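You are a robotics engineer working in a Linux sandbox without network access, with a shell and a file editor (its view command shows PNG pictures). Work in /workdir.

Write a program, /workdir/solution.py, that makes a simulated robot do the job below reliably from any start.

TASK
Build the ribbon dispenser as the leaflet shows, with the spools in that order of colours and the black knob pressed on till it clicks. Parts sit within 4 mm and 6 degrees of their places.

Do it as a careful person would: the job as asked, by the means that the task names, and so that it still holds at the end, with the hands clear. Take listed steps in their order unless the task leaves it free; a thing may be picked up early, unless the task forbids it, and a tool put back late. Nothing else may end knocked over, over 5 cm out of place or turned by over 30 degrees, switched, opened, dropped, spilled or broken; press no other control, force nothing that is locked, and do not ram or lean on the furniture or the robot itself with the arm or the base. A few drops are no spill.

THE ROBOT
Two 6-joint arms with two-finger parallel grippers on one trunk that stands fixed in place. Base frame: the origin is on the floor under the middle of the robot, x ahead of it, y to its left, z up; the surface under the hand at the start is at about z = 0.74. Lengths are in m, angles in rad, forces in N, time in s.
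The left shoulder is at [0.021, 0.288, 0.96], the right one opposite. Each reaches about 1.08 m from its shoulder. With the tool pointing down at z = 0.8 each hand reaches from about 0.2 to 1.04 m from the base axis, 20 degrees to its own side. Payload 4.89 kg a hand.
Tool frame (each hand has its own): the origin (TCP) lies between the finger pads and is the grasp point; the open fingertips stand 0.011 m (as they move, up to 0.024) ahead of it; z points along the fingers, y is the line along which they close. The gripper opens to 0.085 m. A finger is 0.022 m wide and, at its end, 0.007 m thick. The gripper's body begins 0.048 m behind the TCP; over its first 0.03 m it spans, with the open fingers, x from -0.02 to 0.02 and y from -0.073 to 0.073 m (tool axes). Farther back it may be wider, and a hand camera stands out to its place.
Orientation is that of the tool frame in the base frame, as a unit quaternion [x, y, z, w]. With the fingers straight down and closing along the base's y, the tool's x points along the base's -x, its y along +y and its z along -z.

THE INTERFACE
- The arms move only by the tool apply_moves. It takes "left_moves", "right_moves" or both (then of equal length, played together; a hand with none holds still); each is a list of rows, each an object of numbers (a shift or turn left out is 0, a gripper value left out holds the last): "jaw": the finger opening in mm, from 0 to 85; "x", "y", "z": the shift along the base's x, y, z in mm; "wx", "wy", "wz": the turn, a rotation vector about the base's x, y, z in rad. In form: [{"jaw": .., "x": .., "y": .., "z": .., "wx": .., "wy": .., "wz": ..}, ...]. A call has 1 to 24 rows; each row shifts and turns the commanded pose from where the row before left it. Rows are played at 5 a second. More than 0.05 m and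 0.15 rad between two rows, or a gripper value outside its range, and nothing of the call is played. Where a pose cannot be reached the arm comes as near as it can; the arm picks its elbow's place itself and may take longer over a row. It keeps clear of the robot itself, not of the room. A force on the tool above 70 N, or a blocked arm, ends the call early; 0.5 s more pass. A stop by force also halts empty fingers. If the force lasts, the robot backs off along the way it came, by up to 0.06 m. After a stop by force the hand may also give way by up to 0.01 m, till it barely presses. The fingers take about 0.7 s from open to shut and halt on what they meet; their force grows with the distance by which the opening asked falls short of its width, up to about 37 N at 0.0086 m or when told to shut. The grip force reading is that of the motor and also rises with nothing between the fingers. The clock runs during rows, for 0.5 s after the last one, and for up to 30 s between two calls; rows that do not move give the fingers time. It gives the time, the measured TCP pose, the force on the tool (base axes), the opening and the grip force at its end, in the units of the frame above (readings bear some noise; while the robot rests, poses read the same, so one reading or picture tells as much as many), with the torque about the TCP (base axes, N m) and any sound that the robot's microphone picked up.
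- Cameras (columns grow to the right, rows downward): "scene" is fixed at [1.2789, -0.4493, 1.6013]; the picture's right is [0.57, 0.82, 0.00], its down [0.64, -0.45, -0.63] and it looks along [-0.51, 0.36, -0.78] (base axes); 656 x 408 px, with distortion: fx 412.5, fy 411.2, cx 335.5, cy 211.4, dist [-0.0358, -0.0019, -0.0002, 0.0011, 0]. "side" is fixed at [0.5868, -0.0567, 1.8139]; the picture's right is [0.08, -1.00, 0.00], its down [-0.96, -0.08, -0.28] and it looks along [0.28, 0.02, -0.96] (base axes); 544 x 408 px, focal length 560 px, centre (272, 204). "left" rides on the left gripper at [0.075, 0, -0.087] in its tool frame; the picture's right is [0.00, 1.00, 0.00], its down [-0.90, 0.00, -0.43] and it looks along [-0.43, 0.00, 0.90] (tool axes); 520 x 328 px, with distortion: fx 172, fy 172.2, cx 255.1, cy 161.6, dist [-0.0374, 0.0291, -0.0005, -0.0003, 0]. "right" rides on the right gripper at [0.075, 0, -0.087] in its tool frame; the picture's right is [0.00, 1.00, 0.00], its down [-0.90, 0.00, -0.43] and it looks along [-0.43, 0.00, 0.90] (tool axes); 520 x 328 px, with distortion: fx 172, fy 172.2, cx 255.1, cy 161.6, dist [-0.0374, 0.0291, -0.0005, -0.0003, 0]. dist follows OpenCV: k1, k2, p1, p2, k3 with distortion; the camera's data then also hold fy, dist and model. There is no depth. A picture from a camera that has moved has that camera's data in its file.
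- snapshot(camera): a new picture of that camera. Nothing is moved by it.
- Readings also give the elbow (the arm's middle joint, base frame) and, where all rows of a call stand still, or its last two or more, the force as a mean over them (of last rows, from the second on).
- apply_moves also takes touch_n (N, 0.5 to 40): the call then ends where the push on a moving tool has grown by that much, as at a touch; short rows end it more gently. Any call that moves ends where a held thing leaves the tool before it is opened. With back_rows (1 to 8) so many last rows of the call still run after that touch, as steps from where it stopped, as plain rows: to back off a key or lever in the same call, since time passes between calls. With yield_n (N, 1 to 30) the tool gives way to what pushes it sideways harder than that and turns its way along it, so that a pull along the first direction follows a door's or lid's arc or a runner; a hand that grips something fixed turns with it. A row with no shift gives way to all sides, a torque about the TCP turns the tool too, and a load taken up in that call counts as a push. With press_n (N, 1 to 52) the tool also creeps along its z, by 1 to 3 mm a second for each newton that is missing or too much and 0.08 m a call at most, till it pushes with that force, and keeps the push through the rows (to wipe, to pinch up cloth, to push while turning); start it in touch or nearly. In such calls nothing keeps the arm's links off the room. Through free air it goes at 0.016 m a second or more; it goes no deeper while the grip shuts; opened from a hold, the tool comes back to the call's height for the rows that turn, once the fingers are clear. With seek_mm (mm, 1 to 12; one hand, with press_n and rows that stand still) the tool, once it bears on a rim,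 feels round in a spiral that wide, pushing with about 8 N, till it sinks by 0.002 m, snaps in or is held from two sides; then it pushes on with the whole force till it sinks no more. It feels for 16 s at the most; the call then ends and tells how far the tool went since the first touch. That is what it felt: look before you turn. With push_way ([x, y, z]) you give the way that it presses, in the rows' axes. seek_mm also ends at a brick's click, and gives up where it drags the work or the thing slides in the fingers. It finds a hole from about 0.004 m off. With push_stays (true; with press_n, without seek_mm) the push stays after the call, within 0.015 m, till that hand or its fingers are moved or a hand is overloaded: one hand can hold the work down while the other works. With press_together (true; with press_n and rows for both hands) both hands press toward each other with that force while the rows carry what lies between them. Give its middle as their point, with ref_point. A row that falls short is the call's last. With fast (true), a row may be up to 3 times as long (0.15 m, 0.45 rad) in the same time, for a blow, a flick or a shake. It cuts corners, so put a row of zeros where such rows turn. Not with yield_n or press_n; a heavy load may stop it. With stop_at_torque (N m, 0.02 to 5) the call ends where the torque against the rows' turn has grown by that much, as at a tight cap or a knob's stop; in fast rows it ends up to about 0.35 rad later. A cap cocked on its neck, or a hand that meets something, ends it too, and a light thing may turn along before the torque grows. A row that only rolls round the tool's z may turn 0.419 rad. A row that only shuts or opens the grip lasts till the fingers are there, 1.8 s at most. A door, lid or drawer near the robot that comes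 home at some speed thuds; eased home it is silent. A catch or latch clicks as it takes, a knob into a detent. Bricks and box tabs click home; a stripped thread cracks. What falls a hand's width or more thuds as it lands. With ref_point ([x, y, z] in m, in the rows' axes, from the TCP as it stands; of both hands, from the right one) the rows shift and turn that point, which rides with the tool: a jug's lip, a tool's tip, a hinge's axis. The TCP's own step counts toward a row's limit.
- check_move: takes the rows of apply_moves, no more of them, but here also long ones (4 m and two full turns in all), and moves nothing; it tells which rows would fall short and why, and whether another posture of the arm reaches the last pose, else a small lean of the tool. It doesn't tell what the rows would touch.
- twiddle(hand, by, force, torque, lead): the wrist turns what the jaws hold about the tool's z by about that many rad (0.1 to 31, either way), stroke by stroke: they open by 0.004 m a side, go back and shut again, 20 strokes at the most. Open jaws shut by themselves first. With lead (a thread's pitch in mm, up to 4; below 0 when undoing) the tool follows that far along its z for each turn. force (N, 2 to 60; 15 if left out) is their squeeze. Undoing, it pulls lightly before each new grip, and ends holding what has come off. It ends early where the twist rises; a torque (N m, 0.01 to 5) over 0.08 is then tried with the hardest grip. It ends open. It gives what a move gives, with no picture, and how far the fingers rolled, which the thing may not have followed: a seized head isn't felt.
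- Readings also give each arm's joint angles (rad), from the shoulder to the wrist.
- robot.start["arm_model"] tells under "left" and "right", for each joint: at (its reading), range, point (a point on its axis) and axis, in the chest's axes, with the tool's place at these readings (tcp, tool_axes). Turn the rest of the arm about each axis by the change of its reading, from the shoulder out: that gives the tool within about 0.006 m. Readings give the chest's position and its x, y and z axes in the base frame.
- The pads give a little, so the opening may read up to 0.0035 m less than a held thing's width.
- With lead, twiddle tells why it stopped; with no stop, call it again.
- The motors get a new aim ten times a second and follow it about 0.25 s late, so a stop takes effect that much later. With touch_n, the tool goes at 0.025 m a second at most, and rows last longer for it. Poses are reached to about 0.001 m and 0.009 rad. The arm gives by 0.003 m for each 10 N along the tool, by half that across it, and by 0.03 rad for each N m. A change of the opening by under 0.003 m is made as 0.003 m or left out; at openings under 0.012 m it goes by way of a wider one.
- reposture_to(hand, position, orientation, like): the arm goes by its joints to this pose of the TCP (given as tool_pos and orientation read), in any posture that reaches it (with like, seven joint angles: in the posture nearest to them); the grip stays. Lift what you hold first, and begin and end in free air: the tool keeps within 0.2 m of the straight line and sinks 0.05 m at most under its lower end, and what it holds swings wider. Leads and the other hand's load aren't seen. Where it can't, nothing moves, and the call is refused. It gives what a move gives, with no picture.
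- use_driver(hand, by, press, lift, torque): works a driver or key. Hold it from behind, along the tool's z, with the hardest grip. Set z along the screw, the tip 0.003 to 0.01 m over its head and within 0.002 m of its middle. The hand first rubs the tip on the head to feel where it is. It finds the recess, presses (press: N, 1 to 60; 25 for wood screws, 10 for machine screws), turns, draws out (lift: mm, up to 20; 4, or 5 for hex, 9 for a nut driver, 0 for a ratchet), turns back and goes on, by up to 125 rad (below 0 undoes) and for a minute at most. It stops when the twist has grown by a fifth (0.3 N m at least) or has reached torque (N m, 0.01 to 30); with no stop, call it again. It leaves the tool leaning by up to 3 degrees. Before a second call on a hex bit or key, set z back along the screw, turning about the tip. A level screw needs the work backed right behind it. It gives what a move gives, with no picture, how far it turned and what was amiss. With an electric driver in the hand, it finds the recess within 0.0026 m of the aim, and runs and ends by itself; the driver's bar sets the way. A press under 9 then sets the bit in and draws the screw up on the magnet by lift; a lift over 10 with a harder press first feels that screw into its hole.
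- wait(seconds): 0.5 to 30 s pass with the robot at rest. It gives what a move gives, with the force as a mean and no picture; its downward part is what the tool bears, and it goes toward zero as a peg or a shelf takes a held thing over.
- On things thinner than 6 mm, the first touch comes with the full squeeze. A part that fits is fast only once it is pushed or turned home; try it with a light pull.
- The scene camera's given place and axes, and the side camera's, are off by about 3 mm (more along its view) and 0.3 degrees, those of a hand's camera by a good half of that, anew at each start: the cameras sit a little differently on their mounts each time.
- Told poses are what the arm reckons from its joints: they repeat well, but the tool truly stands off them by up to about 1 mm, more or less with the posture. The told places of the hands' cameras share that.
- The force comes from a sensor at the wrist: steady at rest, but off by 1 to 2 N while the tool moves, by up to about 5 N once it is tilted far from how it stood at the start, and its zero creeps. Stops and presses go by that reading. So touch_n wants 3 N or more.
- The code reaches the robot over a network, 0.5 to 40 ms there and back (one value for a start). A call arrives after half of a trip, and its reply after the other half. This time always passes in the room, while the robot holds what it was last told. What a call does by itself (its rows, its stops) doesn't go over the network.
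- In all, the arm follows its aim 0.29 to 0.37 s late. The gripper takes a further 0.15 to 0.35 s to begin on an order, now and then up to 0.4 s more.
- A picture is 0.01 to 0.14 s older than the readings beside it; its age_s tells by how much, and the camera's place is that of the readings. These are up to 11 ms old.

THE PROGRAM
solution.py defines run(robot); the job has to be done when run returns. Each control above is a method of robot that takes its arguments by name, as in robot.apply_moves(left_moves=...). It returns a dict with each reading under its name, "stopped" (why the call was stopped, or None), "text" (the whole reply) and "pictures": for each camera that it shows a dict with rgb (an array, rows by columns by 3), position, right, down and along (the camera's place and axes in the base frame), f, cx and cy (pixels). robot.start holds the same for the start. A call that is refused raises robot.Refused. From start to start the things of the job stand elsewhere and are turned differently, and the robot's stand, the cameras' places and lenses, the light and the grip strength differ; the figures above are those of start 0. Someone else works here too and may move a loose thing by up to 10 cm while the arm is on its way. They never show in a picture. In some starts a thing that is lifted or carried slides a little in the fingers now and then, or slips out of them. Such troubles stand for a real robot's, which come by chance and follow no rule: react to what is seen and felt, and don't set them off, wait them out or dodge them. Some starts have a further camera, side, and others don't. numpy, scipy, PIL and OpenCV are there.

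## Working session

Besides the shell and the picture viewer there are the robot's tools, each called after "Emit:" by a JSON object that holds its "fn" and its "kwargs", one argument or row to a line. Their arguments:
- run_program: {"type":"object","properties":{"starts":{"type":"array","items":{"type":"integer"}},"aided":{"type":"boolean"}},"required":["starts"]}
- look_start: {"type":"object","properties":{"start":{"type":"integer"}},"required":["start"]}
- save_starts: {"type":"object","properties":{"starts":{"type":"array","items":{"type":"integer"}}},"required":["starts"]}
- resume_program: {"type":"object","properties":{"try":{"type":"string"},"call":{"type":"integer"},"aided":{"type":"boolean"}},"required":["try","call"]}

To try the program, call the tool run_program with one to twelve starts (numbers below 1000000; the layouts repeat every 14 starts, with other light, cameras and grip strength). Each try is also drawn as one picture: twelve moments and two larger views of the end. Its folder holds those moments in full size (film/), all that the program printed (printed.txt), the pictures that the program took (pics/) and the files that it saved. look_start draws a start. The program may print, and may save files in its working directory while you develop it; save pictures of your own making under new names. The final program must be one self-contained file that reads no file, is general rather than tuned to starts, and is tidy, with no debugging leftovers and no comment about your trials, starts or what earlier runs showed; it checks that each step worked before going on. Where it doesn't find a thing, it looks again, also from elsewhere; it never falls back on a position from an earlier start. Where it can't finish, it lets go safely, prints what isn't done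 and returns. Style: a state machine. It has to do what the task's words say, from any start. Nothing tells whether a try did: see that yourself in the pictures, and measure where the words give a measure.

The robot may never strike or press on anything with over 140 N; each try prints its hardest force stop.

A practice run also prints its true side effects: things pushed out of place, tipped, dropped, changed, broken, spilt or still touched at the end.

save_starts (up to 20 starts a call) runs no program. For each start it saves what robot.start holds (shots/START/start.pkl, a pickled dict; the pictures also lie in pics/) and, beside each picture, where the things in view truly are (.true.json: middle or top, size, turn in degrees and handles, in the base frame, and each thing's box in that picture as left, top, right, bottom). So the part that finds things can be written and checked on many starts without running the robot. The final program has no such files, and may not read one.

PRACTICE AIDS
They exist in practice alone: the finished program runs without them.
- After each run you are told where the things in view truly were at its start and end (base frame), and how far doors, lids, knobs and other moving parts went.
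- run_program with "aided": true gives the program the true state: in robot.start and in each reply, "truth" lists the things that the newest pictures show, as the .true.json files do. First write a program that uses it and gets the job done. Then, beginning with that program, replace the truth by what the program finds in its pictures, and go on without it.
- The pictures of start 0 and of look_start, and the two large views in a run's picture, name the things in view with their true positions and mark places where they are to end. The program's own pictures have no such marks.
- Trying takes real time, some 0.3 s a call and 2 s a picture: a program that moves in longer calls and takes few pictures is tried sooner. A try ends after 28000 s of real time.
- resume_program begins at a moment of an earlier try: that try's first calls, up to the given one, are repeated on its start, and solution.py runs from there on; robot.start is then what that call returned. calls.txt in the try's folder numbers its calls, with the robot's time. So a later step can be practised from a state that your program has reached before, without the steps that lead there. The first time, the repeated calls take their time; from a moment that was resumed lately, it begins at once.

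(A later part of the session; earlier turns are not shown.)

```bash
cd /workdir/dev; cat p7_plan.py; cat p8_job.py
```

```text
# ---------------------------------------------------------------- planning

def leaned(azimuth, lean):
    """Tool axes with the camera looking toward the azimuth, and the fingers leaned that way (degrees)."""
    return turn(Z * rad(azimuth)) @ turn(-Y * rad(lean)) @ DOWN


def look_pose(target, distance, azimuth, lean, high=12):
    """The tool's pose that shows the target this far off and so many degrees above the picture's middle."""
    axes, slant = leaned(azimuth, lean), rad(25.5 - high)
    sight = axes @ [-np.sin(slant), 0, np.cos(slant)]
    return pose(target - distance * sight - axes @ [75, 0, -87], axes)


def hover(tool):
    return shifted(backed(tool, 40), 40 * Z)


def distance_to(obstacles, points):
    least = 99
    for shape, T in obstacles:
        near = points[np.linalg.norm(points - T[:3, 3], axis=1) < shape.radius + 35]
        if len(near):
            least = min(least, shape.distance(carry(inv(T), near)))
    return least


def room(tool, width, obstacles):
    """The least distance from the gripper to the obstacles."""
    return distance_to(obstacles, carry(tool, gripper_cloud(round(width))))


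def lowest(tool, width):
    return (gripper_cloud(round(width)) @ tool[2, :3]).min() + tool[2, 3]


class Planner:
    def __init__(self, scene):
        self.scene, self.base = scene, scene.base
        self.left, self.right = scene.hands

    # ------------------------------------------------------------ where to look from, and how to get about

    def look_poses(self, hand, target, wanted):
        """Tool poses that show the target, as near as can be to these azimuths (off the arm's) and leans."""
        outward, obstacles, poses = np.degrees(bearing(hand.outward(target))), self.scene.others(), []
        for azimuth, lean in wanted:
            for share, more, distance in ((1, 0, 190), (1, 12, 200), (.7, 18, 220), (.5, 24, 260), (.4, 28, 310)):
                tool = look_pose(target, distance, outward + share * azimuth, min(lean + more, 48))
                if hand.reaches(tool) and room(tool, 85, obstacles) > 18:
                    poses.append(tool)
                    break
        return poses

    def watch_pose(self, hand, point, azimuth, busy):
        """A pose from which to see this point of the base's frame, clear of the other hand in the busy poses."""
        azimuth = np.degrees(bearing(self.base.pose[:3, 1])) - hand.side * azimuth
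        obstacles = [(gripper_shape(round(hand.other.width) + 10), T) for T in busy]
        for distance, lean, swing in ((240, 30, 0), (245, 38, 0), (260, 44, 0), (260, 44, -15), (260, 44, 15),
                                      (300, 48, 0)):
            tool = look_pose(carry(self.base.pose, point), distance, azimuth + swing, lean, 3)
            if hand.reaches(tool) and room(tool, 85, obstacles) > 28 and room(tool, 85, self.scene.others()) > 15:
                return tool
        raise Trouble("the %s hand has no place to watch from" % hand.name)

    def way_out(self, hand, T, height):
        """Poses that lead from this one up to the height (with a part: just over all), and away from the leaflet."""
        way, leaflet = [T], self.scene.leaflet.pose
        if hand.held:
            height = OVER_ALL + T[2, 3] - min(lowest(T, hand.width), hand.held.shape.lowest(T @ hand.grip))
        if T[2, 3] < TABLE + height - 5:
            ups = [shifted(T, (TABLE + height - T[2, 3]) * Z - inward * hand.outward(T[:3, 3]))
                   for inward in (0, 15, 30, 50)]
            way.append(next((up for up in ups if hand.reaches(up)), ups[-1]))
        if leaflet is not None:
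            _, depth, up = carry(inv(leaflet), way[-1][:3, 3])
            too_near = depth + 145 - up * np.tan(rad(30))
            if too_near > 5:
                way.append(shifted(way[-1], -too_near * leaflet[:3, 1]))
        return way[1:]

    # ------------------------------------------------------------ the base

    def base_is_set(self):
        x, y, _ = self.base.pose[:3, 3]
        return 740 < x < 815 and -118 < y < 58 and angle_between(self.base.pose[:3, 0], -Y) < rad(8)

    def base_path(self):
        """Slide, turn and slide again, well clear of all else, till the base lies squarely before both hands."""
        start = self.base.pose
        swing = wrap(-np.pi / 2 - bearing(start[:3, 0]))
        rim = PLATE * [(a, b, 0) for a, b in product(np.linspace(-1, 1, 11), repeat=2) if 1 in (abs(a), abs(b))]

        def at(place, share):
            return pose((*place, start[2, 3]), turn(Z * swing * share) @ start[:3, :3])

        def crowding(poses, wanted=22):
            return sum(max(0, wanted - self.scene.clearance(carry(T, rim))) ** 2 for T in poses)

        def slide(a, b, share):
            length = np.linalg.norm(np.subtract(a, b))
            return crowding(at(place, share) for place in np.linspace(a, b, 6)) + 0.2 * length

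        goals = {goal: 0.3 * crowding([at(goal, 1)], 50) + 3 * (goal[0] - 765) + 0.01 * (goal[1] + 30) ** 2
                 for goal in product((765, 790), range(-100, 41, 10))}
        pivots = {pivot: slide(start[:2, 3], pivot, 0) + crowding(at(pivot, share) for share in np.linspace(0, 1, 12))
                  for pivot in product(range(765, 900, 25), range(-130, 60, 20))}
        pivot, goal = min(product(pivots, goals), key=lambda p: pivots[p[0]] + goals[p[1]] + slide(*p, 1))
        note("base path", pivot, goal, "%.0f %.0f %.0f" % (pivots[pivot], goals[goal], slide(pivot, goal, 1)))
        return [at(pivot, share) for share in np.linspace(0, 1, 9)] + [at(goal, 1)]

    def base_routes(self, path):
        """The whole path with one grasp, or else its first part."""
        def is_open(hand, grasp, way):
            tools = [T @ grasp.tools[0] for T in [self.base.pose] + way]
            return hand.reaches(*tools) and np.abs(np.diff([hand.solve(T)[0][5] for T in tools])).max() < 2
        return [(way, cost, partial(is_open, way=way)) for way, cost in ((path, 0), (path[:5], 40), (path[:1], 60))]

    # ------------------------------------------------------------ seats

    def seats(self, part, grip):
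        """Tool poses that put the part, held like this, in its place."""
        seat = self.base.pose @ part.seat
        if not part.round:
            return [seat @ inv(grip)]
        up = Z - 0.33 * (part.kind == "bar") * self.base.pose[:3, 1]
        return [pose(seat[:3, 3], frame_zy(seat[:3, 2], up)) @ inv(pose(grip[:3, 3], frame_zy(flip * grip[:3, 2], -Z)))
                for flip in ((1, -1) if part.kind in ("spool", "bar") else (1,))]

    def way_in(self, part):
        """The shift from the part's seat to where it starts toward it."""
        along = self.base.pose[:3, 0]
        return {"cheek": 30 * Z, "spool": 60 * Z, "bar": 36 * Z, "spindle": 180 * along, "knob": -26 * along}[part.kind]

    def seat_for(self, hand, part, grip, width, margin, like=None):
        """The tool's pose at the seat, if the hand can fit the part with this grip, and turned like a given pose."""
        short, assembly = LAST_PUSH * (part.kind == "spindle") * self.base.pose[:3, 0], self.scene.assembly()
        if {"spindle": self.right, "knob": self.left}.get(part.kind, hand) is hand:
            for tool in sorted(self.seats(part, grip), key=lambda T: T[1, 0] * -hand.side):
                if (lean_of(tool) < (70 if part.kind == "knob" else 38) + 8 * (margin < 0)
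                        and (like is None or gap(tool, like)[1] < 0.4)
                        and lowest(tool, width) > TABLE + 11 + margin
                        and room(shifted(tool, short), width + 5, assembly) > margin
                        and room(shifted(tool, short), width - 8, assembly) > -1      # nor would they pinch a neighbour
                        and hand.reaches(tool, shifted(tool, self.way_in(part)), shifted(tool, 90 * Z))):
                    return tool
        return None

    def seat(self, hand, like=None):
        for margin in (1, 0, -1):
            tool = self.seat_for(hand, hand.held, hand.grip, hand.width, margin, like)
            if tool is not None:
                return tool
        raise Trouble("the %s sits badly in the hand" % hand.held.name)

    def fitting_grasps(self, hand, part):
        return [grasp for grasp in part.grasps
                if self.seat_for(hand, part, inv(grasp.tools[0]), grasp.width, 1.2) is not None]

    # ------------------------------------------------------------ changing the grasp

    def handover(self, giver, tool, width, grasps):
        """For a part held with this tool pose: the other hand's grasp and tool pose, and where the two meet."""
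        holding = [(gripper_shape(round(width)), tool)]
        for grasp in sorted(grasps, key=lambda grasp: grasp.cost):
            for taking in grasp.tools:
                crosswise = abs(taking[:3, 2] @ tool[:3, 2]) < 0.25 and abs(taking[:3, 1] @ tool[:3, 1]) < 0.13
                if (crosswise and all(room(backed(taking, by), opening, holding) > 3 for by, opening in
                                      ((0, grasp.width), (0, grasp.opening), (25, grasp.opening)))
                        and all(room(backed(tool, by), width + 12, [(gripper_shape(round(grasp.width)), taking)]) > 3
                                for by in (0, 20))):
                    meeting = self.meeting(giver, tool, taking)
                    if meeting is not None:
                        return grasp, taking, meeting
        return None

    def meeting(self, giver, giving, taking):
        """The part's pose beside the base in which both hands reach it, each leaning toward the other."""
        middle = carry(self.base.pose, (-150 * giver.side, 10, 0)) * [1, 1, 0] + (TABLE + 95) * Z
        local = frame_zy(giving[:3, 2] + taking[:3, 2], giving[:3, 2] - taking[:3, 2])
        for azimuth, lean in product((0, 20, -20), (10, 0, -10)):
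            toward = heading(rad(azimuth - 90 * giver.side))
            T = pose(middle, turn(np.cross(toward, Z) * rad(lean)) @ frame_zy(-Z, toward) @ local.T)
            if all(hand.reaches(T @ tool, backed(T @ tool, 60)) and lowest(T @ tool, 60) > TABLE + 60
                   for hand, tool in ((giver, giving), (giver.other, taking))):
                return T
        return None

    def spare_spots(self, part):
        """Free spots of the table that both hands reach, well apart, those behind the base first."""
        grid = sorted(product(range(-200, 201, 25), range(-138, 170, 25)), key=lambda s: np.hypot(s[0], s[1] - 112))
        obstacles, spots = self.scene.others(part), []
        for spot in carry(self.base.pose, [(*at, -PLATE[2]) for at in grid]):
            if (len(spots) < 8 and spot[0] < 900 + 40 * (not spots) and self.scene.clearance(spot[None]) > 32
                    and distance_to(obstacles, spot[None] + 5 * Z) > 48
                    and all(np.linalg.norm(spot - other) > 45 for other in spots)):
                spots.append(spot)
        return spots

    def rest_poses(self, hand, part, tool, width, manner):
        """Poses on the bare table in which the hand can leave the part: on a "face", on its "side" or "anyhow".
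        A cheek gets onto its side by being let go aslant."""
        up, obstacles = -tool[:3, 2], self.scene.others(part)
        tops = {"face": {"cheek": (Z, X, -X), "spool": (Z, -Z), "knob": (Z,)}.get(part.kind, ()),
                "side": [up * [1, 1, 0]] if part.round else [up + 0.8 * X, up - 0.8 * X], "anyhow": [up]}[manner]
        for top in tops:
            if np.linalg.norm(top) < 0.1 or angle_between(top, up) > rad(52):
                continue
            for spot, azimuth in product(self.spare_spots(part), rad([0, 30, -30, 60, -60, 90, -90, 180])):
                ahead = heading(bearing(hand.outward(spot)) + azimuth)
                T = pose(spot, frame_zy(Z, np.cross(Z, ahead)) @ frame_zy(top, tool[:3, 1]).T)
                T = shifted(T, (TABLE - part.shape.lowest(T)) * Z)
                marks = carry(T, part.shape.marks)
                if ((manner == "anyhow" or lowest(T @ tool, width) > TABLE + 1)
                        and min(self.scene.clearance(marks), distance_to(obstacles, marks)) > 16
                        and room(T @ tool, width + 14, obstacles) > 6 and hand.reaches(T @ tool, hover(T @ tool))):
                    yield T

    def rest_for(self, hand):
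        """Where to lay the held part: if that can be, so that it can go to its seat from there."""
        part = hand.held
        direct = [route for route in self.routes(part) if route[0] != "lay down"]
        for manner in ("face", "side", "anyhow"):
            rests = list(islice(self.rest_poses(hand, part, inv(hand.grip), hand.width, manner), 20))
            if rests:
                return next((T for T in rests if self.choose(part, part.squared(T), direct)), rests[0])
        return None

    # ------------------------------------------------------------ choosing a grasp

    def routes(self, part):
        """The ways from a grasp to the part's seat, each with its cost and a test of whether it is open."""
        fitting = {hand: self.fitting_grasps(hand, part) for hand in (self.left, self.right)}
        routes = [("fit", 0, lambda hand, grasp: grasp in fitting[hand])]
        if part.kind in ("cheek", "spool"):
            routes.append(("hand over", 40, lambda hand, grasp: self.handover(
                hand, grasp.tools[0], grasp.width, fitting[hand.other])))
        for cost, manner in ((70, "face"), (95, "side"), (160, "anyhow")):
            routes.append(("lay down", cost + 25 * part.times_laid, lambda hand, grasp, manner=manner: any(
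                True for _ in self.rest_poses(hand, part, grasp.tools[0], grasp.width, manner))))
        return [(name, cost, lru_cache(None)(test)) for name, cost, test in routes]

    def choose(self, part, lying, routes):
        """The cheapest route, hand, grasp and tool pose (in the part's frame), if any, to take the part lying so."""
        options = []
        for hand, grasp in product((self.right, self.left), part.grasps):
            outward, far = hand.outward(lying[:3, 3]), np.linalg.norm((lying[:3, 3] - hand.pivots[0])[:2])
            for tool in grasp.tools:
                T = lying @ tool
                if lean_of(T) < 52 and far < 1100:
                    cost = grasp.cost + 0.7 * lean_of(T) + 3 * (1 + T[:3, 0] @ outward) + far / 40
                    cost += 45 * sum(gap(T, miss)[0] < 15 and T[:3, 2] @ miss[:3, 2] > 0.92 for miss in part.misses)
                    options += [(cost + extra, route, is_open, hand, grasp, tool) for route, extra, is_open in routes]
        obstacles, best = self.scene.others(part), None
        ground = np.clip(part.shape.lowest(lying) - TABLE, 0, BOARD)
        for cost, route, is_open, hand, grasp, tool in sorted(options, key=lambda option: option[0]):
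            if best and cost > best[0]:
                break
            T = lying @ tool
            floor = min(lowest(T, grasp.width), lowest(T, grasp.opening)) - TABLE
< truncated lines 261-436 >
...  hand.go(backed(hand.aim, 40), step=15)
            elif hand.held is self.base or hand.held.fitted:
                self.release(hand)
            else:
                self.withdraw(hand)
                self.put_down(hand)
            self.park(hand)

    # ------------------------------------------------------------ fitting

    def line_up(self, hand, point, azimuth, bias=np.zeros(3)):
        """Brings the held part before its seat, and the other hand to where it sees this point of the base."""
        seat, way = self.plan.seat(hand), self.plan.way_in(hand.held)
        self.travel(hand, shifted(seat, way + bias))
        busy = [shifted(seat, share * way) for share in (0, 0.5, 1)] + [backed(seat, 45)]
        self.travel(hand.other, self.plan.watch_pose(hand.other, point, azimuth, busy), jaw=85)

    def aim_at(self, hand, offset, lead, axes, within=0.3):
        """Measures base and held part, and sets the part off its seat by the offset, its leading point most exactly."""
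        self.scene.track_held(hand, self.both_views(hand), 0.45)
        seat = self.plan.seat(hand, like=hand.aim)
        hand.go(shifted(seat, offset))
        hand.settle(shifted(seat, offset), carry(hand.grip, lead), axes, within)
        return seat

    def push_home(self, hand, seat, way, forces):
        """Advances to the seat, feeling for the opening if it meets a rim, and tells whether it got there."""
        def short():
            return (seat[:3, 3] - hand.tool[:3, 3]) @ way
        for force in forces:
            before = short()
            hand.go(shifted(hand.aim, (before + 2 + 0.35 * force) * way), step=3 if before < 40 else 5, touch=force)
            note("push", force, "%.1f" % short(), hand.tool[:3, 3] - seat[:3, 3], hand.force)
            if short() > 3 and before - short() < 1.5:
                hand.play([{}] * 3, press_n=force, push_way=list(way), seek_mm=3)
                note("seek", "%.1f" % short(), hand.tool[:3, 3] - seat[:3, 3], hand.force)
            if short() < 3:
                return True
        return False

    def lower_in(self, hand):
        """Lowers a cheek, a spool or the bar into its seat; the outer spools first keep off the cheeks."""
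        part, way, middle = hand.held, self.plan.way_in(hand.held), np.zeros(3)
        over_rim = {"cheek": 18, "spool": 15, "bar": 20}[part.kind] * Z
        bias = -1.8 * (part.kind == "spool") * np.trunc(part.seat[0, 3] / (1.9 * PITCH)) * self.base.pose[:3, 0]
        self.line_up(hand, part.seat[:3, 3] + 20 * Z, 70 if part.kind == "cheek" else 45, bias)
        self.aim_at(hand, way + bias, middle, (1, 1, 1), 0.7)
        if hand.go(shifted(hand.aim, over_rim - way), step=5, touch=6):
            return False
        seat = self.aim_at(hand, over_rim, middle, (1, 1, 0.25))
        note("over", (hand.tool @ hand.grip - seat @ hand.grip)[:3, 3], turn_of(hand.tool @ inv(seat)) * 1e3)
        if not self.push_home(hand, seat, -Z, (8, 10, 12)):
            return False
        self.release(hand, 10)
        return True

    def back_up(self, hand, point, width):
        """Sets the sides of the upright fingers against the dispenser's end, their tips at this point of the base."""
        away = -hand.side * self.base.pose[:3, 0]
        stop = pinch(carry(self.base.pose, point) + 23 * away, -Z, self.base.pose[:3, 1], width)
        self.travel(hand, backed(stop, 45), jaw=width)
        if hand.go(stop, step=5, touch=6):
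            raise Trouble("the %s hand met something beside the dispenser" % hand.name)
        hand.go(shifted(hand.aim, -12 * away), step=2)

    def back_off(self, hand):
        aside = shifted(hand.aim, -8 * hand.side * self.base.pose[:3, 0])
        hand.go(aside, shifted(aside, 50 * Z), step=15)

    def thread_spindle(self, hand):
        """Slides the spindle in from the right, lets it settle in the bores and pushes it home by its end.
        The left hand's fingers back the base."""
        self.line_up(hand, AXLE + 125 * X, 10)
        for _ in range(2):
            seat = self.aim_at(hand, 172 * self.base.pose[:3, 0] + 0.4 * Z, -90 * Z, (1, 0, 1))
        spindle, along = hand.held, self.base.pose[:3, 0]
        self.back_up(hand.other, (-PLATE[0] - 1.2, AXLE[1], 9 - PLATE[2]), 50)
        threaded = self.push_home(hand, shifted(seat, LAST_PUSH * along), -along, (6, 8, 8))
        if threaded:
            self.release(hand)
            out = self.scene.off_seat(spindle)[0][0]
            self.back_up(hand, AXLE + (90 + out, 0, -7), 0)
            home = shifted(hand.aim, -out * along)
            self.push_home(hand, home, -along, (6, 8, 8))
            spindle.pose = self.base.pose @ shifted(spindle.seat, max((hand.tool - home)[:3, 3] @ along, 0) * X)
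            self.back_off(hand)
        self.back_off(hand.other)
        if threaded and self.scene.off_seat(spindle)[0][0] > 3:
            raise Trouble("the spindle sticks part way in")
        return threaded

    def press_knob(self, hand):
        """Presses the knob on from the left till it clicks, while the right hand's fingers back the spindle's head."""
        self.park(hand.other)
        self.line_up(hand, AXLE - 70 * X, 30)
        for _ in range(2):
            seat = self.aim_at(hand, -18 * self.base.pose[:3, 0], -10 * Z, (1, 0, 1))
        along = self.base.pose[:3, 0]
        self.back_up(hand.other, AXLE + (90, 0, -7), 0)
        self.rig.sounds = ""
        hand.go(shifted(hand.aim, 20 * along), step=2, touch=8)
        on_tip = (seat - hand.tool)[:3, 3] @ along < 8
        for _ in range(18):
            note("press", hand.tool[:3, 3] - seat[:3, 3], hand.force, hand.other.force, self.rig.sounds)
            if not on_tip or self.rig.heard_click() or -hand.force @ along > 42:
                break
            hand.go(shifted(hand.aim, 1.5 * along))
        hand.go(shifted(hand.aim, min((seat - hand.aim)[:3, 3] @ along, 0) * along), step=2)
        self.scene.clicked = hand.held.fitted = self.rig.heard_click()
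        self.back_off(hand.other)
        if self.scene.clicked:
            self.release(hand)
        return self.scene.clicked


# ---------------------------------------------------------------- the state machine

State = Enum("State", "START NEXT SURVEY SET_BASE CALIBRATE READ_LEAFLET INSPECT TAKE HAND_OVER LAY_DOWN FIT CHECK "
                      "AUDIT RECOVER FINISH DONE")

# Where the hands look over the table from: x, distance from the wall, z and lean.
SURVEY_POSES = {"left": ((740, 960, 960, 2), (880, 880, 940, 10), (750, 710, 960, 5)),
                "right": ((740, 200, 960, 2), (900, 200, 940, 12), (860, 470, 930, 25), (740, 440, 960, 2))}


class Job(Worker):
    """Each state is a method that returns the next state. Trouble leads to RECOVER, and from there to a new SURVEY."""

    def __init__(self, robot):
        super().__init__(robot)
        self.part = self.base     # what is being worked on
        self.hand = None          # the hand that holds it, and
        self.taken = None         # the grasp and tool pose with which it was taken
        self.calibrated = False
        self.visits = Counter()
        self.trouble = None

    def run(self):
        state = State.START
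        while state is not State.DONE:
            self.visits[self.part, state] += 1
            if self.visits[self.part, state] > (40 if state is State.NEXT else 9):
                state = State.FINISH
            note("==", state.name, self.part.name)
            try:
                state = getattr(self, state.name.lower())()
            except Trouble as trouble:
                note("TROUBLE", trouble)
                self.trouble, state = trouble, State.RECOVER

    def start(self):
        self.right.wall = table_end(self.rig.view(self.right))
        note("wall", self.right.wall)
        return State.SURVEY

    def next(self):
        scene = self.scene
        if self.base.pose is None:
            return State.SURVEY
        if not self.plan.base_is_set() and not any(spool.fitted for spool in scene.spools):
            return State.SET_BASE
        if not self.calibrated:
            return State.CALIBRATE
        if scene.spools[0].colour is None:
            return State.READ_LEAFLET
        if not scene.to_do():
            return State.FINISH
        self.part = scene.to_do()[0]
        return State.SURVEY if self.part.pose is None and self.part.last_pose is None else State.INSPECT

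    def survey(self):
        """Looks over the whole table, each time from other places, and finds what is lost."""
        scene, views, again = self.scene, [], self.visits[self.part, State.SURVEY] - 1
        shift, swing = (((0, 0, 0), 0), ((0, 70, -20), -35), ((-20, 20, -20), 35), ((-50, 110, 0), 0))[again % 4]
        for hand in self.hands:
            tools = [pose(np.add((x, self.right.wall + y, z), shift), leaned(swing, lean))
                     for x, y, z, lean in SURVEY_POSES[hand.name]]
            own = self.look_from(hand, [T for T in tools if hand.reaches(T) and room(T, 85, scene.others()) > 18])
            views += own
        if not self.calibrated:
            scene.find([self.base, scene.leaflet], own)
        wanted = [thing for thing in (self.base, scene.leaflet)
                  if thing.pose is None or (self.calibrated and thing is self.base)]
        scene.find(wanted + scene.to_do() * (scene.spools[0].colour is not None), views)
        for thing in (self.base, scene.leaflet):
            if thing.pose is None:
                raise Trouble("the %s is not to be seen" % thing.name)
        scene.chart(views)
        return State.AUDIT if scene.fitted() and self.part.pose is not None else State.NEXT

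    def set_base(self):
        path, hand, *_ = self.pick(self.base, self.plan.base_routes(self.plan.base_path()))
        tools = [T @ inv(hand.grip) for T in path]
        hand.go(*[shifted(T, (hand.aim[2, 3] - T[2, 3]) * Z) for T in tools], step=12)
        self.release(hand)
        return State.NEXT

    def calibrate(self):
        """Finds how each hand's camera sits on its mount, from five views of the base."""
        for hand in self.hands:
            wanted = zip(hand.side * np.array([77, 32, -18, -58, -98]), (0, 28, 0, 25, 0))
            views = self.look_from(hand, self.plan.look_poses(hand, self.base.pose[:3, 3], wanted))
            if len(views) < 4:
                raise Trouble("the %s hand cannot look round the base" % hand.name)
            fit = Fit(self.base.shape, self.base.pose, views, (6, 6, 3, .002, .002, .05), (6, 4, 3, 2, 1.5, 1.5),
                      self.scene.others(self.base), free_mount=True)
            note("calibrate", fit, views[0], self.base.pose, hand.mount[:3, 3], turn_of(hand.mount) * 1e3)
            if fit.weakest < 0.55:
                hand.mount[:] = np.eye(4)
                raise Trouble("the base is not where it was left")
            self.base.pose = fit.pose
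        self.calibrated = True
        return State.NEXT

    def read_leaflet(self):
        swing = (0, 12, -12)[(self.visits[self.part, State.READ_LEAFLET] - 1) % 3]
        picture = carry(self.scene.leaflet.pose, on_leaflet(152, 75))
        self.scene.read_order(self.look_around(picture, ((swing - 15, 35), (swing + 15, 35))))
        return State.NEXT

    def inspect(self):
        """Looks closely at the part, or at where it was last, and at what lies about there."""
        scene, part = self.scene, self.part
        lost, swing = part.pose is None, (0, 25, -25)[(self.visits[part, State.INSPECT] - 1) // 2 % 3]
        target = (part.last_pose[:3, 3] * [1, 1, 0] + (TABLE + 20) * Z if lost
                  else carry(part.pose, part.shape.marks.mean(0)))
        views = self.look_around(target, ((swing - 55, 12), (swing, 30), (swing + 55, 12)))
        neighbours = [other for other in scene.to_do() if other is not part and other.pose is not None
                      and np.linalg.norm(other.pose[:3, 3] - target) < 110]
        scene.confirm(neighbours, views)
        scene.examine(part, views, target)
        scene.find([other for other in neighbours if other.pose is None], views)
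        if part.pose is not None:
            return State.TAKE if scene.to_do()[:1] == [part] else State.NEXT
        if part.last_pose is not None and np.linalg.norm((part.last_pose[:3, 3] - target)[:2]) > 60:
            return State.INSPECT
        raise Trouble("the %s is not where it was" % part.name)

    def take(self):
        route, self.hand, *self.taken = self.pick(self.part, self.plan.routes(self.part))
        self.withdraw(self.hand)
        return {"fit": State.FIT, "hand over": State.HAND_OVER, "lay down": State.LAY_DOWN}[route]

    def hand_over(self):
        (grasp, tool), giver = self.taken, self.hand
        handover = self.plan.handover(giver, tool, grasp.width, self.plan.fitting_grasps(giver.other, self.part))
        if handover is None:
            raise Trouble("no way to pass the %s on" % self.part.name)
        self.pass_on(giver, *handover)
        self.hand = giver.other
        return State.FIT

    def lay_down(self):
        self.part.times_laid += 1
        self.put_down(self.hand)
        return State.INSPECT

    def fit(self):
        method = {"spindle": self.thread_spindle, "knob": self.press_knob}.get(self.part.kind, self.lower_in)
        if method(self.hand):
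            self.part.fitted = True
            return State.CHECK
        if self.visits[self.part, State.FIT] % 2 == 0:
            raise Trouble("the %s does not go into its place" % self.part.name)
        self.withdraw(self.hand)
        return State.FIT

    def check(self):
        """Sees, with the part let go, that it and all before it sit in their seats."""
        fitted = self.scene.fitted()
        seen = self.scene.confirm(fitted, self.both_views(self.hand))
        settled = fitted == self.scene.fitted() and (self.part in seen or self.scene.captive(self.part))
        return State.NEXT if settled else State.AUDIT

    def audit(self):
        """Looks all round the dispenser, and checks the base and what is fitted to it."""
        views = self.look_around(self.base.pose[:3, 3] + 20 * Z, ((-75, 10), (0, 30), (75, 10)))
        self.scene.confirm([self.base], views)
        if self.base.pose is None:
            raise Trouble("the base is not where it was")
        self.scene.confirm([part for part in self.scene.parts if part.fitted or part.pose is None], views)
        return State.NEXT

    def recover(self):
        self.let_go()
        return State.SURVEY

    def finish(self):
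        for _ in range(3):
            try:
                self.let_go()
                break
            except Trouble as trouble:
                self.trouble = trouble
        to_do = ", ".join(part.name for part in self.scene.to_do())
        print("Not fitted: %s (%s)." % (to_do, self.trouble) if to_do else "The ribbon dispenser is built.")
        return State.DONE


def run(robot):
    Job(robot).run()
```

```bash
cd /workdir/dev; sed -n 255,273p p7_plan.py; sed -n 1,165p p8_job.py
```

```text
        ground = np.clip(part.shape.lowest(lying) - TABLE, 0, BOARD)
        for cost, route, is_open, hand, grasp, tool in sorted(options, key=lambda option: option[0]):
            if best and cost > best[0]:
                break
            T = lying @ tool
            floor = min(lowest(T, grasp.width), lowest(T, grasp.opening)) - TABLE
            cost += 10 * (floor < 7)
            if floor < ground + 0.8 or (best and cost > best[0]) or not is_open(hand, grasp):
                continue
            if hand.reaches(shifted(T, 6 * hand.outward(T[:3, 3])), hover(T)):
                for extra, opened in ((0, grasp), (24, grasp.narrowed())):
                    clear = min(room(at, opened.opening, obstacles)
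                                for at in (T, backed(T, 15), backed(T, 32), hover(T)))
                    total = cost + extra + 8 * max(0, 5 - clear) + 100 * (clear < 0.8)
                    if clear > -2 and (not best or total < best[0]):
                        best = total, route, hand, opened, tool
                    if clear > 2:
                        break
        return best and best[1:]
# ---------------------------------------------------------------- motions

class Rig:
    """The robot with its newest reading."""

    def __init__(self, robot):
        self.robot, self.reading, self.sounds = robot, robot.start, ""
        self.hands = left, right = Hand(self, "left"), Hand(self, "right")
        left.other, right.other = right, left

    def call(self, control, **arguments):
        try:
            self.reading = getattr(self.robot, control)(**arguments)
        except self.robot.Refused as refusal:
            raise Trouble("refused: %s" % refusal) from refusal
        self.sounds += "".join(line for line in self.reading["text"].splitlines() if line.startswith("heard"))

    def view(self, hand):
        picture = self.robot.snapshot(camera=hand.name)["pictures"][hand.name]
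        return View(picture, hand.mount, [(gripper_shape(round(h.width), h is not hand), h.tool) for h in self.hands])

    def heard_click(self):
        return any(sound in self.sounds for sound in ("snap", "click"))


class Worker:
    """The movements that the job is made of. Each raises Trouble where it does not come off."""

    def __init__(self, robot):
        self.rig = Rig(robot)
        self.left, self.right = self.hands = self.rig.hands
        self.scene = Scene(self.hands)
        self.plan, self.base = Planner(self.scene), self.scene.base

    # ------------------------------------------------------------ getting about and looking

    def travel(self, hand, goal, jaw=None, height=135):
        """Up, across above everything on the table, and down."""
        way = []
        if np.greater(gap(hand.aim, goal), (25, 0.3)).any():
            way = self.plan.way_out(hand, hand.aim, height) + self.plan.way_out(hand, goal, height)[::-1]
        hand.go(*way, goal, step=30 if hand.held else 45, jaw=jaw)

    def park(self, hand):
        goal = pose((410, 390 * hand.side, TABLE + 260), DOWN)
        if gap(hand.aim, goal)[0] > 5:
            self.travel(hand, goal)

    def look_from(self, hand, tools):
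        self.park(hand.other)
        views = []
        for tool in tools:
            self.travel(hand, tool, jaw=85, height=105)
            views.append(self.rig.view(hand))
        return views

    def look_around(self, target, wanted):
        """Views of the target from several sides, by the hand that is better placed for it."""
        nearer = self.left if target[1] > self.base.pose[1, 3] + 20 else self.right
        hand, tools = max(((hand, self.plan.look_poses(hand, target, wanted)) for hand in (nearer, nearer.other)),
                          key=lambda option: len(option[1]))
        if not tools:
            raise Trouble("no hand can look at %s" % target.round())
        return self.look_from(hand, tools)

    def both_views(self, hand):
        return self.scene.align(self.rig.view(hand), self.rig.view(hand.other))

    # ------------------------------------------------------------ taking hold and letting go

    def stays(self, part, views, reaches):
        """Measures the part on the way to it, and tells whether it lies as planned for."""
        slack = (6, 6, 3, .003, .003, .1) if part is self.base else (4, 4, 0.3, .03, .03, .1)
        shape, others = self.scene.model(part)
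        fit = Fit(shape, part.pose, views, slack, reaches, others)
        note(part.name, fit, views[-1], part.pose)
        if fit.last_share < 0.4:
            raise Trouble("the %s is not where it was" % part.name)
        moved, part.pose = gap(fit.pose, part.pose), fit.pose
        return np.less(moved, (6, 0.12)).all()

    def pick(self, part, routes):
        """Looks from above and from close by, and closes a hand on the part."""
        for _ in range(3):
            part.pose = part.squared(part.pose)
            choice = self.plan.choose(part, part.pose, routes)
            if not choice:
                raise Trouble("no way to take the " + part.name)
            route, hand, grasp, tool = choice
            note("choose", len(route) if part is self.base else route, hand.name)
            self.park(hand.other)
            self.travel(hand, hover(part.pose @ tool), jaw=85)
            views = [self.rig.view(hand)]
            if self.stays(part, views, (5, 3, 2, 1.5)):
                hand.go(backed(part.pose @ tool, 32), jaw=grasp.opening)
                if self.stays(part, views + [self.rig.view(hand)], (3, 2, 1.5)):
                    if part is self.base:
                        part.pose[2, 3] = TABLE + PLATE[2]      # truer than by a camera that is not yet calibrated
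                    self.close_on(hand, part, grasp, tool, 7)
                    return route, hand, grasp, tool
        raise Trouble("the pictures of the %s disagree" % part.name)

    def close_on(self, hand, part, grasp, tool, short=0):
        """Advances along the fingers and shuts them; they may stop that much short, on what the part lies on."""
        goal = part.pose @ tool
        part.misses.append(goal)
        hand.go(backed(goal, 30))
        hand.settle(backed(goal, 30), within=1.0)
        if hand.go(shifted(hand.aim, 30 * goal[:3, 2]), step=5, touch=6):
            if gap(hand.tool, goal)[0] > short:
                raise Trouble("the fingers met something on their way round the " + part.name)
            hand.go(backed(hand.aim, 0.5 + tip_ahead(grasp.width) - tip_ahead(grasp.opening)))
        off = inv(goal) @ hand.tool
        hand.jaw(0)
        note("closed %s %.1f" % (part.name, hand.width), hand.force, off[:3, 3], "lean %.0f" % lean_of(goal))
        if not grasp.width - 4 < hand.width < grasp.width + 2:
            hand.jaw(max(grasp.opening, min(hand.width + 8, 85)))
            raise Trouble("the fingers did not close on the " + part.name)
        part.misses.pop()
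        hand.held, hand.grip = part, inv(tool @ pose(off[:3, 3] * [1, 0, 1], turn(turn_of(off) * Y)))

    def withdraw(self, hand):
        """Lifts the held part clear, or draws it back along the spindle's line."""
        part = hand.held
        part.pose = hand.tool @ hand.grip
        if self.scene.threaded(part):
            along, shift = self.base.pose[:3, 0], self.scene.off_seat(part)[0]
            hand.go(shifted(hand.aim, self.plan.way_in(part) - shift[0] * along), step=5)
        else:
            hand.go(shifted(hand.aim, 18 * Z), step=8)

    def release(self, hand, wider=12):
        hand.held.pose = hand.held.last_pose = hand.tool @ hand.grip
        hand.held = None
        hand.jaw(min(hand.width + wider, 85))
        hand.go(backed(hand.aim, 45), step=20)

    def pass_on(self, giver, grasp, tool, meeting):
        part, taker = giver.held, giver.other
        self.travel(giver, meeting @ inv(giver.grip))
        self.travel(taker, backed(meeting @ tool, 60), jaw=grasp.opening)
        self.scene.track_held(giver, [self.rig.view(taker), self.rig.view(giver)], 0.35)
        part.pose = giver.tool @ giver.grip
        self.close_on(taker, part, grasp, tool)
        self.release(giver)

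    def put_down(self, hand):
        part, rest = hand.held, self.plan.rest_for(hand)
        if rest is not None:
            self.travel(hand, shifted(rest @ inv(hand.grip), 25 * Z))
        hand.go(shifted(hand.aim, (TABLE - 8 - part.shape.lowest(hand.aim @ hand.grip)) * Z), step=3, touch=4)
        hand.go(shifted(hand.aim, (-1.2 if hand.force[2] < 8 else 0) * Z))
        self.release(hand)

    def let_go(self):
        """Frees both hands: loose parts are laid down, all else is just released."""
        for hand in sorted(self.hands, key=lambda hand: hand.held is not None and not hand.held.fitted):
            if hand.slipped:
                part, hand.held, hand.slipped = hand.held, None, False
                part.pose, part.last_pose, part.fitted = None, hand.tool @ hand.grip, False
            if hand.held is None:
                if hand.tool[2, 3] < TABLE + 120:
                    hand.go(backed(hand.aim, 40), step=15)
            elif hand.held is self.base or hand.held.fitted:
                self.release(hand)
```

```bash
cd /workdir/dev; cat p6_scene.py
```

```text
# ---------------------------------------------------------------- what is known of the table

class Part:
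    """A thing on the table."""

    def __init__(self, name, kind, shape, grasps=(), seat=None):
        self.name, self.kind, self.shape, self.grasps = name, kind, shape, grasps
        self.round = kind in ("spool", "spindle", "knob", "bar")
        self.seat = seat          # its place in the base's frame
        self.pose = None          # None while it is lost
        self.last_pose = None     # where it surely was last
        self.colour = None
        self.fitted = False
        self.misses = []          # tool poses with which it could not be taken
        self.times_laid = 0       # how often it was laid down for a better grasp

    def squared(self, T):
        """The same pose, but a round part's rolled about its axis so that some grasps come from straight above."""
        return pose(T[:3, 3], frame_zy(T[:3, 2], Z if abs(T[2, 2]) < 0.997 else X)) if self.round else T


class Scene:
    CELL, CORNER = 4, np.array([560, -660, TABLE])

    def __init__(self, hands):
        self.hands = hands
        self.base = Part("base", "base", base_shape(), base_grasps())
        self.leaflet = Part("leaflet", "leaflet", leaflet_shape())
        cheek, spool = (cheek_shape(), cheek_grasps()), (spool_shape(), spool_grasps())
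        self.cheeks = [Part(name + " cheek", "cheek", *cheek, pose(MORTISE * [side, 1, 1]))
                       for name, side in (("left", -1), ("right", 1))]
        self.spools = [Part("spool %d" % (k + 1), "spool", *spool, pose(AXLE + (k - 2) * PITCH * X, ALONG_AXLE))
                       for k in range(5)]
        self.spindle = Part("spindle", "spindle", spindle_shape(), spindle_grasps(), pose(AXLE, ALONG_AXLE))
        self.knob = Part("knob", "knob", knob_shape(), knob_grasps(), pose(AXLE - 87.5 * X, frame_zy(-X, Y)))
        self.bar = Part("guide bar", "bar", bar_shape(), bar_grasps(), pose(NOTCH, ALONG_AXLE))
        self.parts = self.cheeks + self.spools + [self.spindle, self.knob, self.bar]
        self.things = [self.base, self.leaflet] + self.parts
        self.clicked = False
        self.free = None

    def others(self, *but):
        """Shapes and poses of all known things but these."""
        for part in self.parts:
            if part.fitted:
                part.pose = None if self.base.pose is None else self.base.pose @ part.seat
        for hand in self.hands:
            if hand.held:
                hand.held.pose = hand.tool @ hand.grip
        return [(thing.shape, thing.pose) for thing in self.things if thing.pose is not None and thing not in but]

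    def to_do(self):
        return [part for part in self.parts if not part.fitted]

    def fitted(self):
        return [part for part in self.parts if part.fitted]

    def assembly(self):
        return self.others(self.leaflet, *self.to_do())

    def model(self, thing):
        """The shape to look for, and the other things; the base goes with its cheeks and spools."""
        members = tuple(p for p in self.cheeks + self.spools if p.fitted) if thing is self.base else ()
        return joined(thing, members), self.others(thing, *members)

    def off_seat(self, part, T=None):
        """The shift of the part (or of this pose of it) from its seat, in the base's frame, and its turn from it."""
        T = inv(self.base.pose) @ (part.pose if T is None else T)
        along = T[:3, 2] @ part.seat[:3, 2]
        along = abs(along) if part.kind in ("spool", "bar") else along
        return (T - part.seat)[:3, 3], np.arccos(np.clip(along, -1, 1)) if part.round else gap(T, part.seat)[1]

    def in_seat(self, part, T):
        if T is None or part.seat is None or self.base.pose is None:
            return False
        shift, angle = self.off_seat(part, T)
        return np.linalg.norm(shift) < 4 and angle < rad(6) and (part is not self.knob or self.clicked)

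    def threaded(self, part):
        """Whether the spindle is part way through the cheeks, or the knob on its tip."""
        shift, angle = self.off_seat(part)
        length = {"spindle": 172, "knob": 16}.get(part.kind, 0)
        return abs(shift[0]) < length and np.hypot(*shift[1:]) < 3 + 0.1 * abs(shift[0]) and angle < 0.3

    def place(self, thing, T, sure=False):
        """Notes where a thing was seen, or that it is lost, and whether it sits in its seat."""
        if sure or thing.fitted:
            thing.last_pose = T if sure else thing.pose
        thing.pose, thing.fitted = T, self.in_seat(thing, T)

    def captive(self, part):
        """Whether the spindle, or the knob on it, locks the part in its seat."""
        locked = self.clicked or (self.spindle.fitted and part is not self.spindle)
        return locked and part.fitted and part is not self.bar

    # ------------------------------------------------------------ reading the views

    def confirm(self, things, views):
        """Measures those of the things anew that two views show; one that is gone counts as lost."""
        sightings = {}
        for thing in things:
            shape, others = self.model(thing)
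            guess = thing.last_pose if thing.pose is None else thing.pose
            twins = [(p.shape, p.pose) for p in self.parts if p.kind == thing.kind and p.pose is not None]
            if guess is None or self.captive(thing) or (thing.pose is None and overlaps(shape, guess, twins)):
                continue
            middle = carry(guess, shape.marks.mean(0))
            close = [view for view in views if np.linalg.norm(middle - view.camera[:3, 3]) < 0.85 * SIGHT_RANGE
                     and len(view.visible_edges(shape, guess, others)[0]) > 40]
            if len(close) > 1:
                seen = sightings[thing] = Sighting(thing.kind, shape, guess, close, others, (4, 3, 2, 1.5))
                note("confirm " + thing.name, seen, close[-1], guess)
                # The edges of spools in a row run together; there the colour tells.
                in_row = (thing.kind == "spool" and self.in_seat(thing, seen.pose) and seen.share > 0.35
                          and seen.tint > 0.6 and seen.colour is not None and self.spool_of(seen.colour) is thing)
                self.place(thing, seen.pose if seen.sound or in_row else None, seen.sure)
        return sightings

    def find(self, things, views):
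        """Confirms the things, and searches all over the views for the lost ones."""
        self.confirm(things, views)
        for kind in ("base", "leaflet", "spool", "cheek", "spindle", "bar", "knob"):
            lost = [thing for thing in things if thing.kind == kind and thing.pose is None and not thing.fitted]
            if not lost or (kind != "base" and self.base.pose is None):
                continue
            shape, others = self.model(lost[0])
            sightings = search(kind, shape, views, others, 6 + 4 * len(lost))
            good = distinct(shape, sightings, others)
            if kind in ("base", "leaflet"):
                sightings += second_looks(kind, shape, sightings, views, others)
            elif len(good) < len(lost):
                hints = [seen.middle for seen in sightings if seen not in good and seen.tint > 0.4]
                sightings += search(kind, shape, views, others, 20, hints[:4])
            self.assign(lost, distinct(shape, sightings, others))

    def examine(self, part, views, target):
        """Measures the part in close views of the target; in doubt, searches all round there for it."""
        seen = self.confirm([part], views).get(part)
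        if part.fitted or (seen and seen.sure and part is not self.knob):
            return
        self.place(part, None)
        kind, (shape, others) = part.kind, self.model(part)
        sightings = [seen] if seen and seen.sound else []
        sightings += search(kind, shape, views, others, 10)
        if not any(seen.sure for _, seen in self.pairs([part], distinct(shape, sightings, others))):
            sightings += search(kind, shape, views, others, 40, [target], 120)
        if kind == "knob":
            sightings += second_looks(kind, shape, distinct(shape, sightings, others), views, others)
        self.assign([part], [seen for seen in distinct(shape, sightings, others) if seen.sure or kind != "cheek"])

    def assign(self, lost, sightings):
        for thing, seen in self.pairs(lost, sightings):
            note("  found " + thing.name, seen, seen.views[-1])
            self.place(thing, seen.pose, seen.sure)

    def spool_of(self, colour):
        return min(self.spools, key=lambda spool: np.linalg.norm(spool.colour - colour))

    def pairs(self, lost, sightings):
        """Pairs lost things with sightings, spools by colour; a full set also teaches how the real colours look."""
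        if lost[0].kind != "spool":
            return list(zip(lost, sightings))
        sightings = [sighting for sighting in sightings if sighting.colour is not None]
        if len(lost) == 5 and len(sightings) >= 5:
            unlike = np.array([[np.linalg.norm(spool.colour - s.colour) for s in sightings[:5]] for spool in lost])
            order = linear_sum_assignment(unlike)[1]
            note("colours", order, unlike[range(5), order] * 100)
            if unlike[range(5), order].max() < 0.6:
                for spool, k in zip(lost, order):
                    spool.colour = sightings[k].colour
        pairs = {self.spool_of(sighting.colour): sighting for sighting in reversed(sightings)}
        return [(spool, pairs[spool]) for spool in lost if spool in pairs]

    def read_order(self, views):
        """Takes the spools' colours, left to right, from the leaflet's picture of the dispenser from above."""
        shape, others = self.model(self.leaflet)
        sightings = [Sighting("leaflet", shape, self.leaflet.pose, views, others, (5, 3, 2, 1.5))]
        for _ in range(2):
            sightings += second_looks("leaflet", shape, sightings, views, others)
        seen = max(sightings, key=lambda sighting: sighting.merit)
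        note("confirm leaflet", seen, views[-1], self.leaflet.pose)
        self.place(self.leaflet, seen.pose if seen.sound and seen.share > 0.6 else None)
        if self.leaflet.pose is None:
            raise Trouble("the leaflet is not where it was")
        patch = list(product((-2, 0, 2), (-6, 0, 6)))
        bands = [colours_at(carry(seen.pose, [on_leaflet(152 + 12.2 * k + right, 75 + up) for right, up in patch]),
                            views)[:, :2] for k in range(-2, 3)]
        if min(map(len, bands)) < 5:
            raise Trouble("the leaflet's colours are out of sight")
        colours = [np.median(band, 0) for band in bands]
        mottle = max(np.linalg.norm(band - colour, axis=1).mean() for band, colour in zip(bands, colours))
        note("bands", *[c * 100 for c in colours], mottle.round(2))
        if min(np.linalg.norm(a - b) for a, b in combinations(colours + [np.zeros(2)], 2)) < 0.1 + mottle:
            raise Trouble("the leaflet's colours cannot be told apart")
        for spool, colour in zip(self.spools, colours):
            spool.colour = colour

    def chart(self, views):
        """Maps how far each spot is from anything but bare table top and the base."""
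        spots = self.CORNER + self.CELL * np.array(list(product(range(150), range(300), (0,))))
        bare = np.zeros(len(spots), bool)
        for view in views:
            shown = np.flatnonzero(looks_like("table", view.under(view.colour, spots)) * view.under(view.clear, spots))
            bare[shown[~view.hidden(spots[shown], self.others(self.base), 0)]] = True
        bare |= (np.abs(carry(inv(self.base.pose), spots)[:, :2]) < PLATE[:2] + 8).all(1)
        bare = cv2.medianBlur(bare.reshape(150, 300).astype(np.uint8), 3)
        self.free = self.CELL * cv2.distanceTransform(np.pad(bare[1:-1, 1:-1], 1), cv2.DIST_L2, 5)

    def clearance(self, points):
        cells = ((points - self.CORNER)[:, :2] / self.CELL).round().astype(int)
        return self.free[tuple(np.clip(cells, 0, np.array(self.free.shape) - 1).T)].min()

    def fit_base(self, view):
        """The base's pose by this view, or None if too little of it is in sight."""
        (shape, others), best = self.model(self.base), None
        for slide in (0, 6, -6, 12, -12):
            fit = Fit(shape, self.base.pose @ pose(slide * X), [view], (4, 4, 1, .003, .003, .03), others=others)
            if not best or fit.weakest > best.weakest + 0.05:
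                best = fit
            if best.tried < 150 or best.weakest > 0.6:
                break
        note("base", best, view, self.base.pose)
        return best.pose if best.tried >= 150 and best.weakest > 0.4 else None

    def align(self, own, helper):
        """Measures the base in a picture from each hand, and makes the helper's agree with the other."""
        seen = self.fit_base(own)
        if seen is not None:
            self.base.pose = seen
        again = self.fit_base(helper)
        if again is None and seen is None:
            raise Trouble("the base is not where it was")
        if again is not None:
            level = shifted(again, (self.base.pose - again)[2, 3] * Z)
            if seen is None and np.greater(gap(level, self.base.pose), (3, 0.02)).any():
                self.base.pose = level
            helper.told = self.base.pose @ inv(again) @ helper.told
        return [own, helper]

    def track_held(self, hand, views, least_share):
        """Measures how the part sits between the pads; it may have slid or swung there."""
        part, pivot, best = hand.held, (tip_ahead(hand.width) - 9) * Z, None
        for slide, swing in ((0, 0), (5 * Z, 0), (10 * Z, 0), (0, .2), (0, -.2), (6 * Z, .2), (6 * Z, -.2),
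                             (7 * X, 0), (-7 * X, 0)):
            guess = hand.tool @ pose(pivot + slide, turn(Y * swing)) @ pose(-pivot) @ hand.grip
            fit = Fit(part.shape, guess, views, (4, 0.5, 4, .015, .1, .03), others=self.others(part),
                      axes=hand.tool[:3, :3], pivot=carry(hand.tool, pivot))
            fit.tint = tint(part.kind, colours_at(carry(fit.pose, part.shape.marks), views, self.others(part)))
            fit.merit = fit.share + fit.weakest + fit.tint
            if not best or fit.merit > best.merit + 0.08:
                best = fit
            if best.weakest > 0.7:
                break
        note("held " + part.name, best, views[-1], hand.tool @ hand.grip)
        if best.share < least_share:
            raise Trouble("the %s is not in the hand as it was taken" % part.name)
        hand.grip = inv(hand.tool) @ best.pose


@lru_cache(None)
def joined(thing, members):
    if not members:
        return thing.shape
    shape = Shape(thing.shape.marks)
    for member, T in [(thing, np.eye(4))] + [(part, part.seat) for part in members]:
        shape.add(member.shape, T)
    return shape
```

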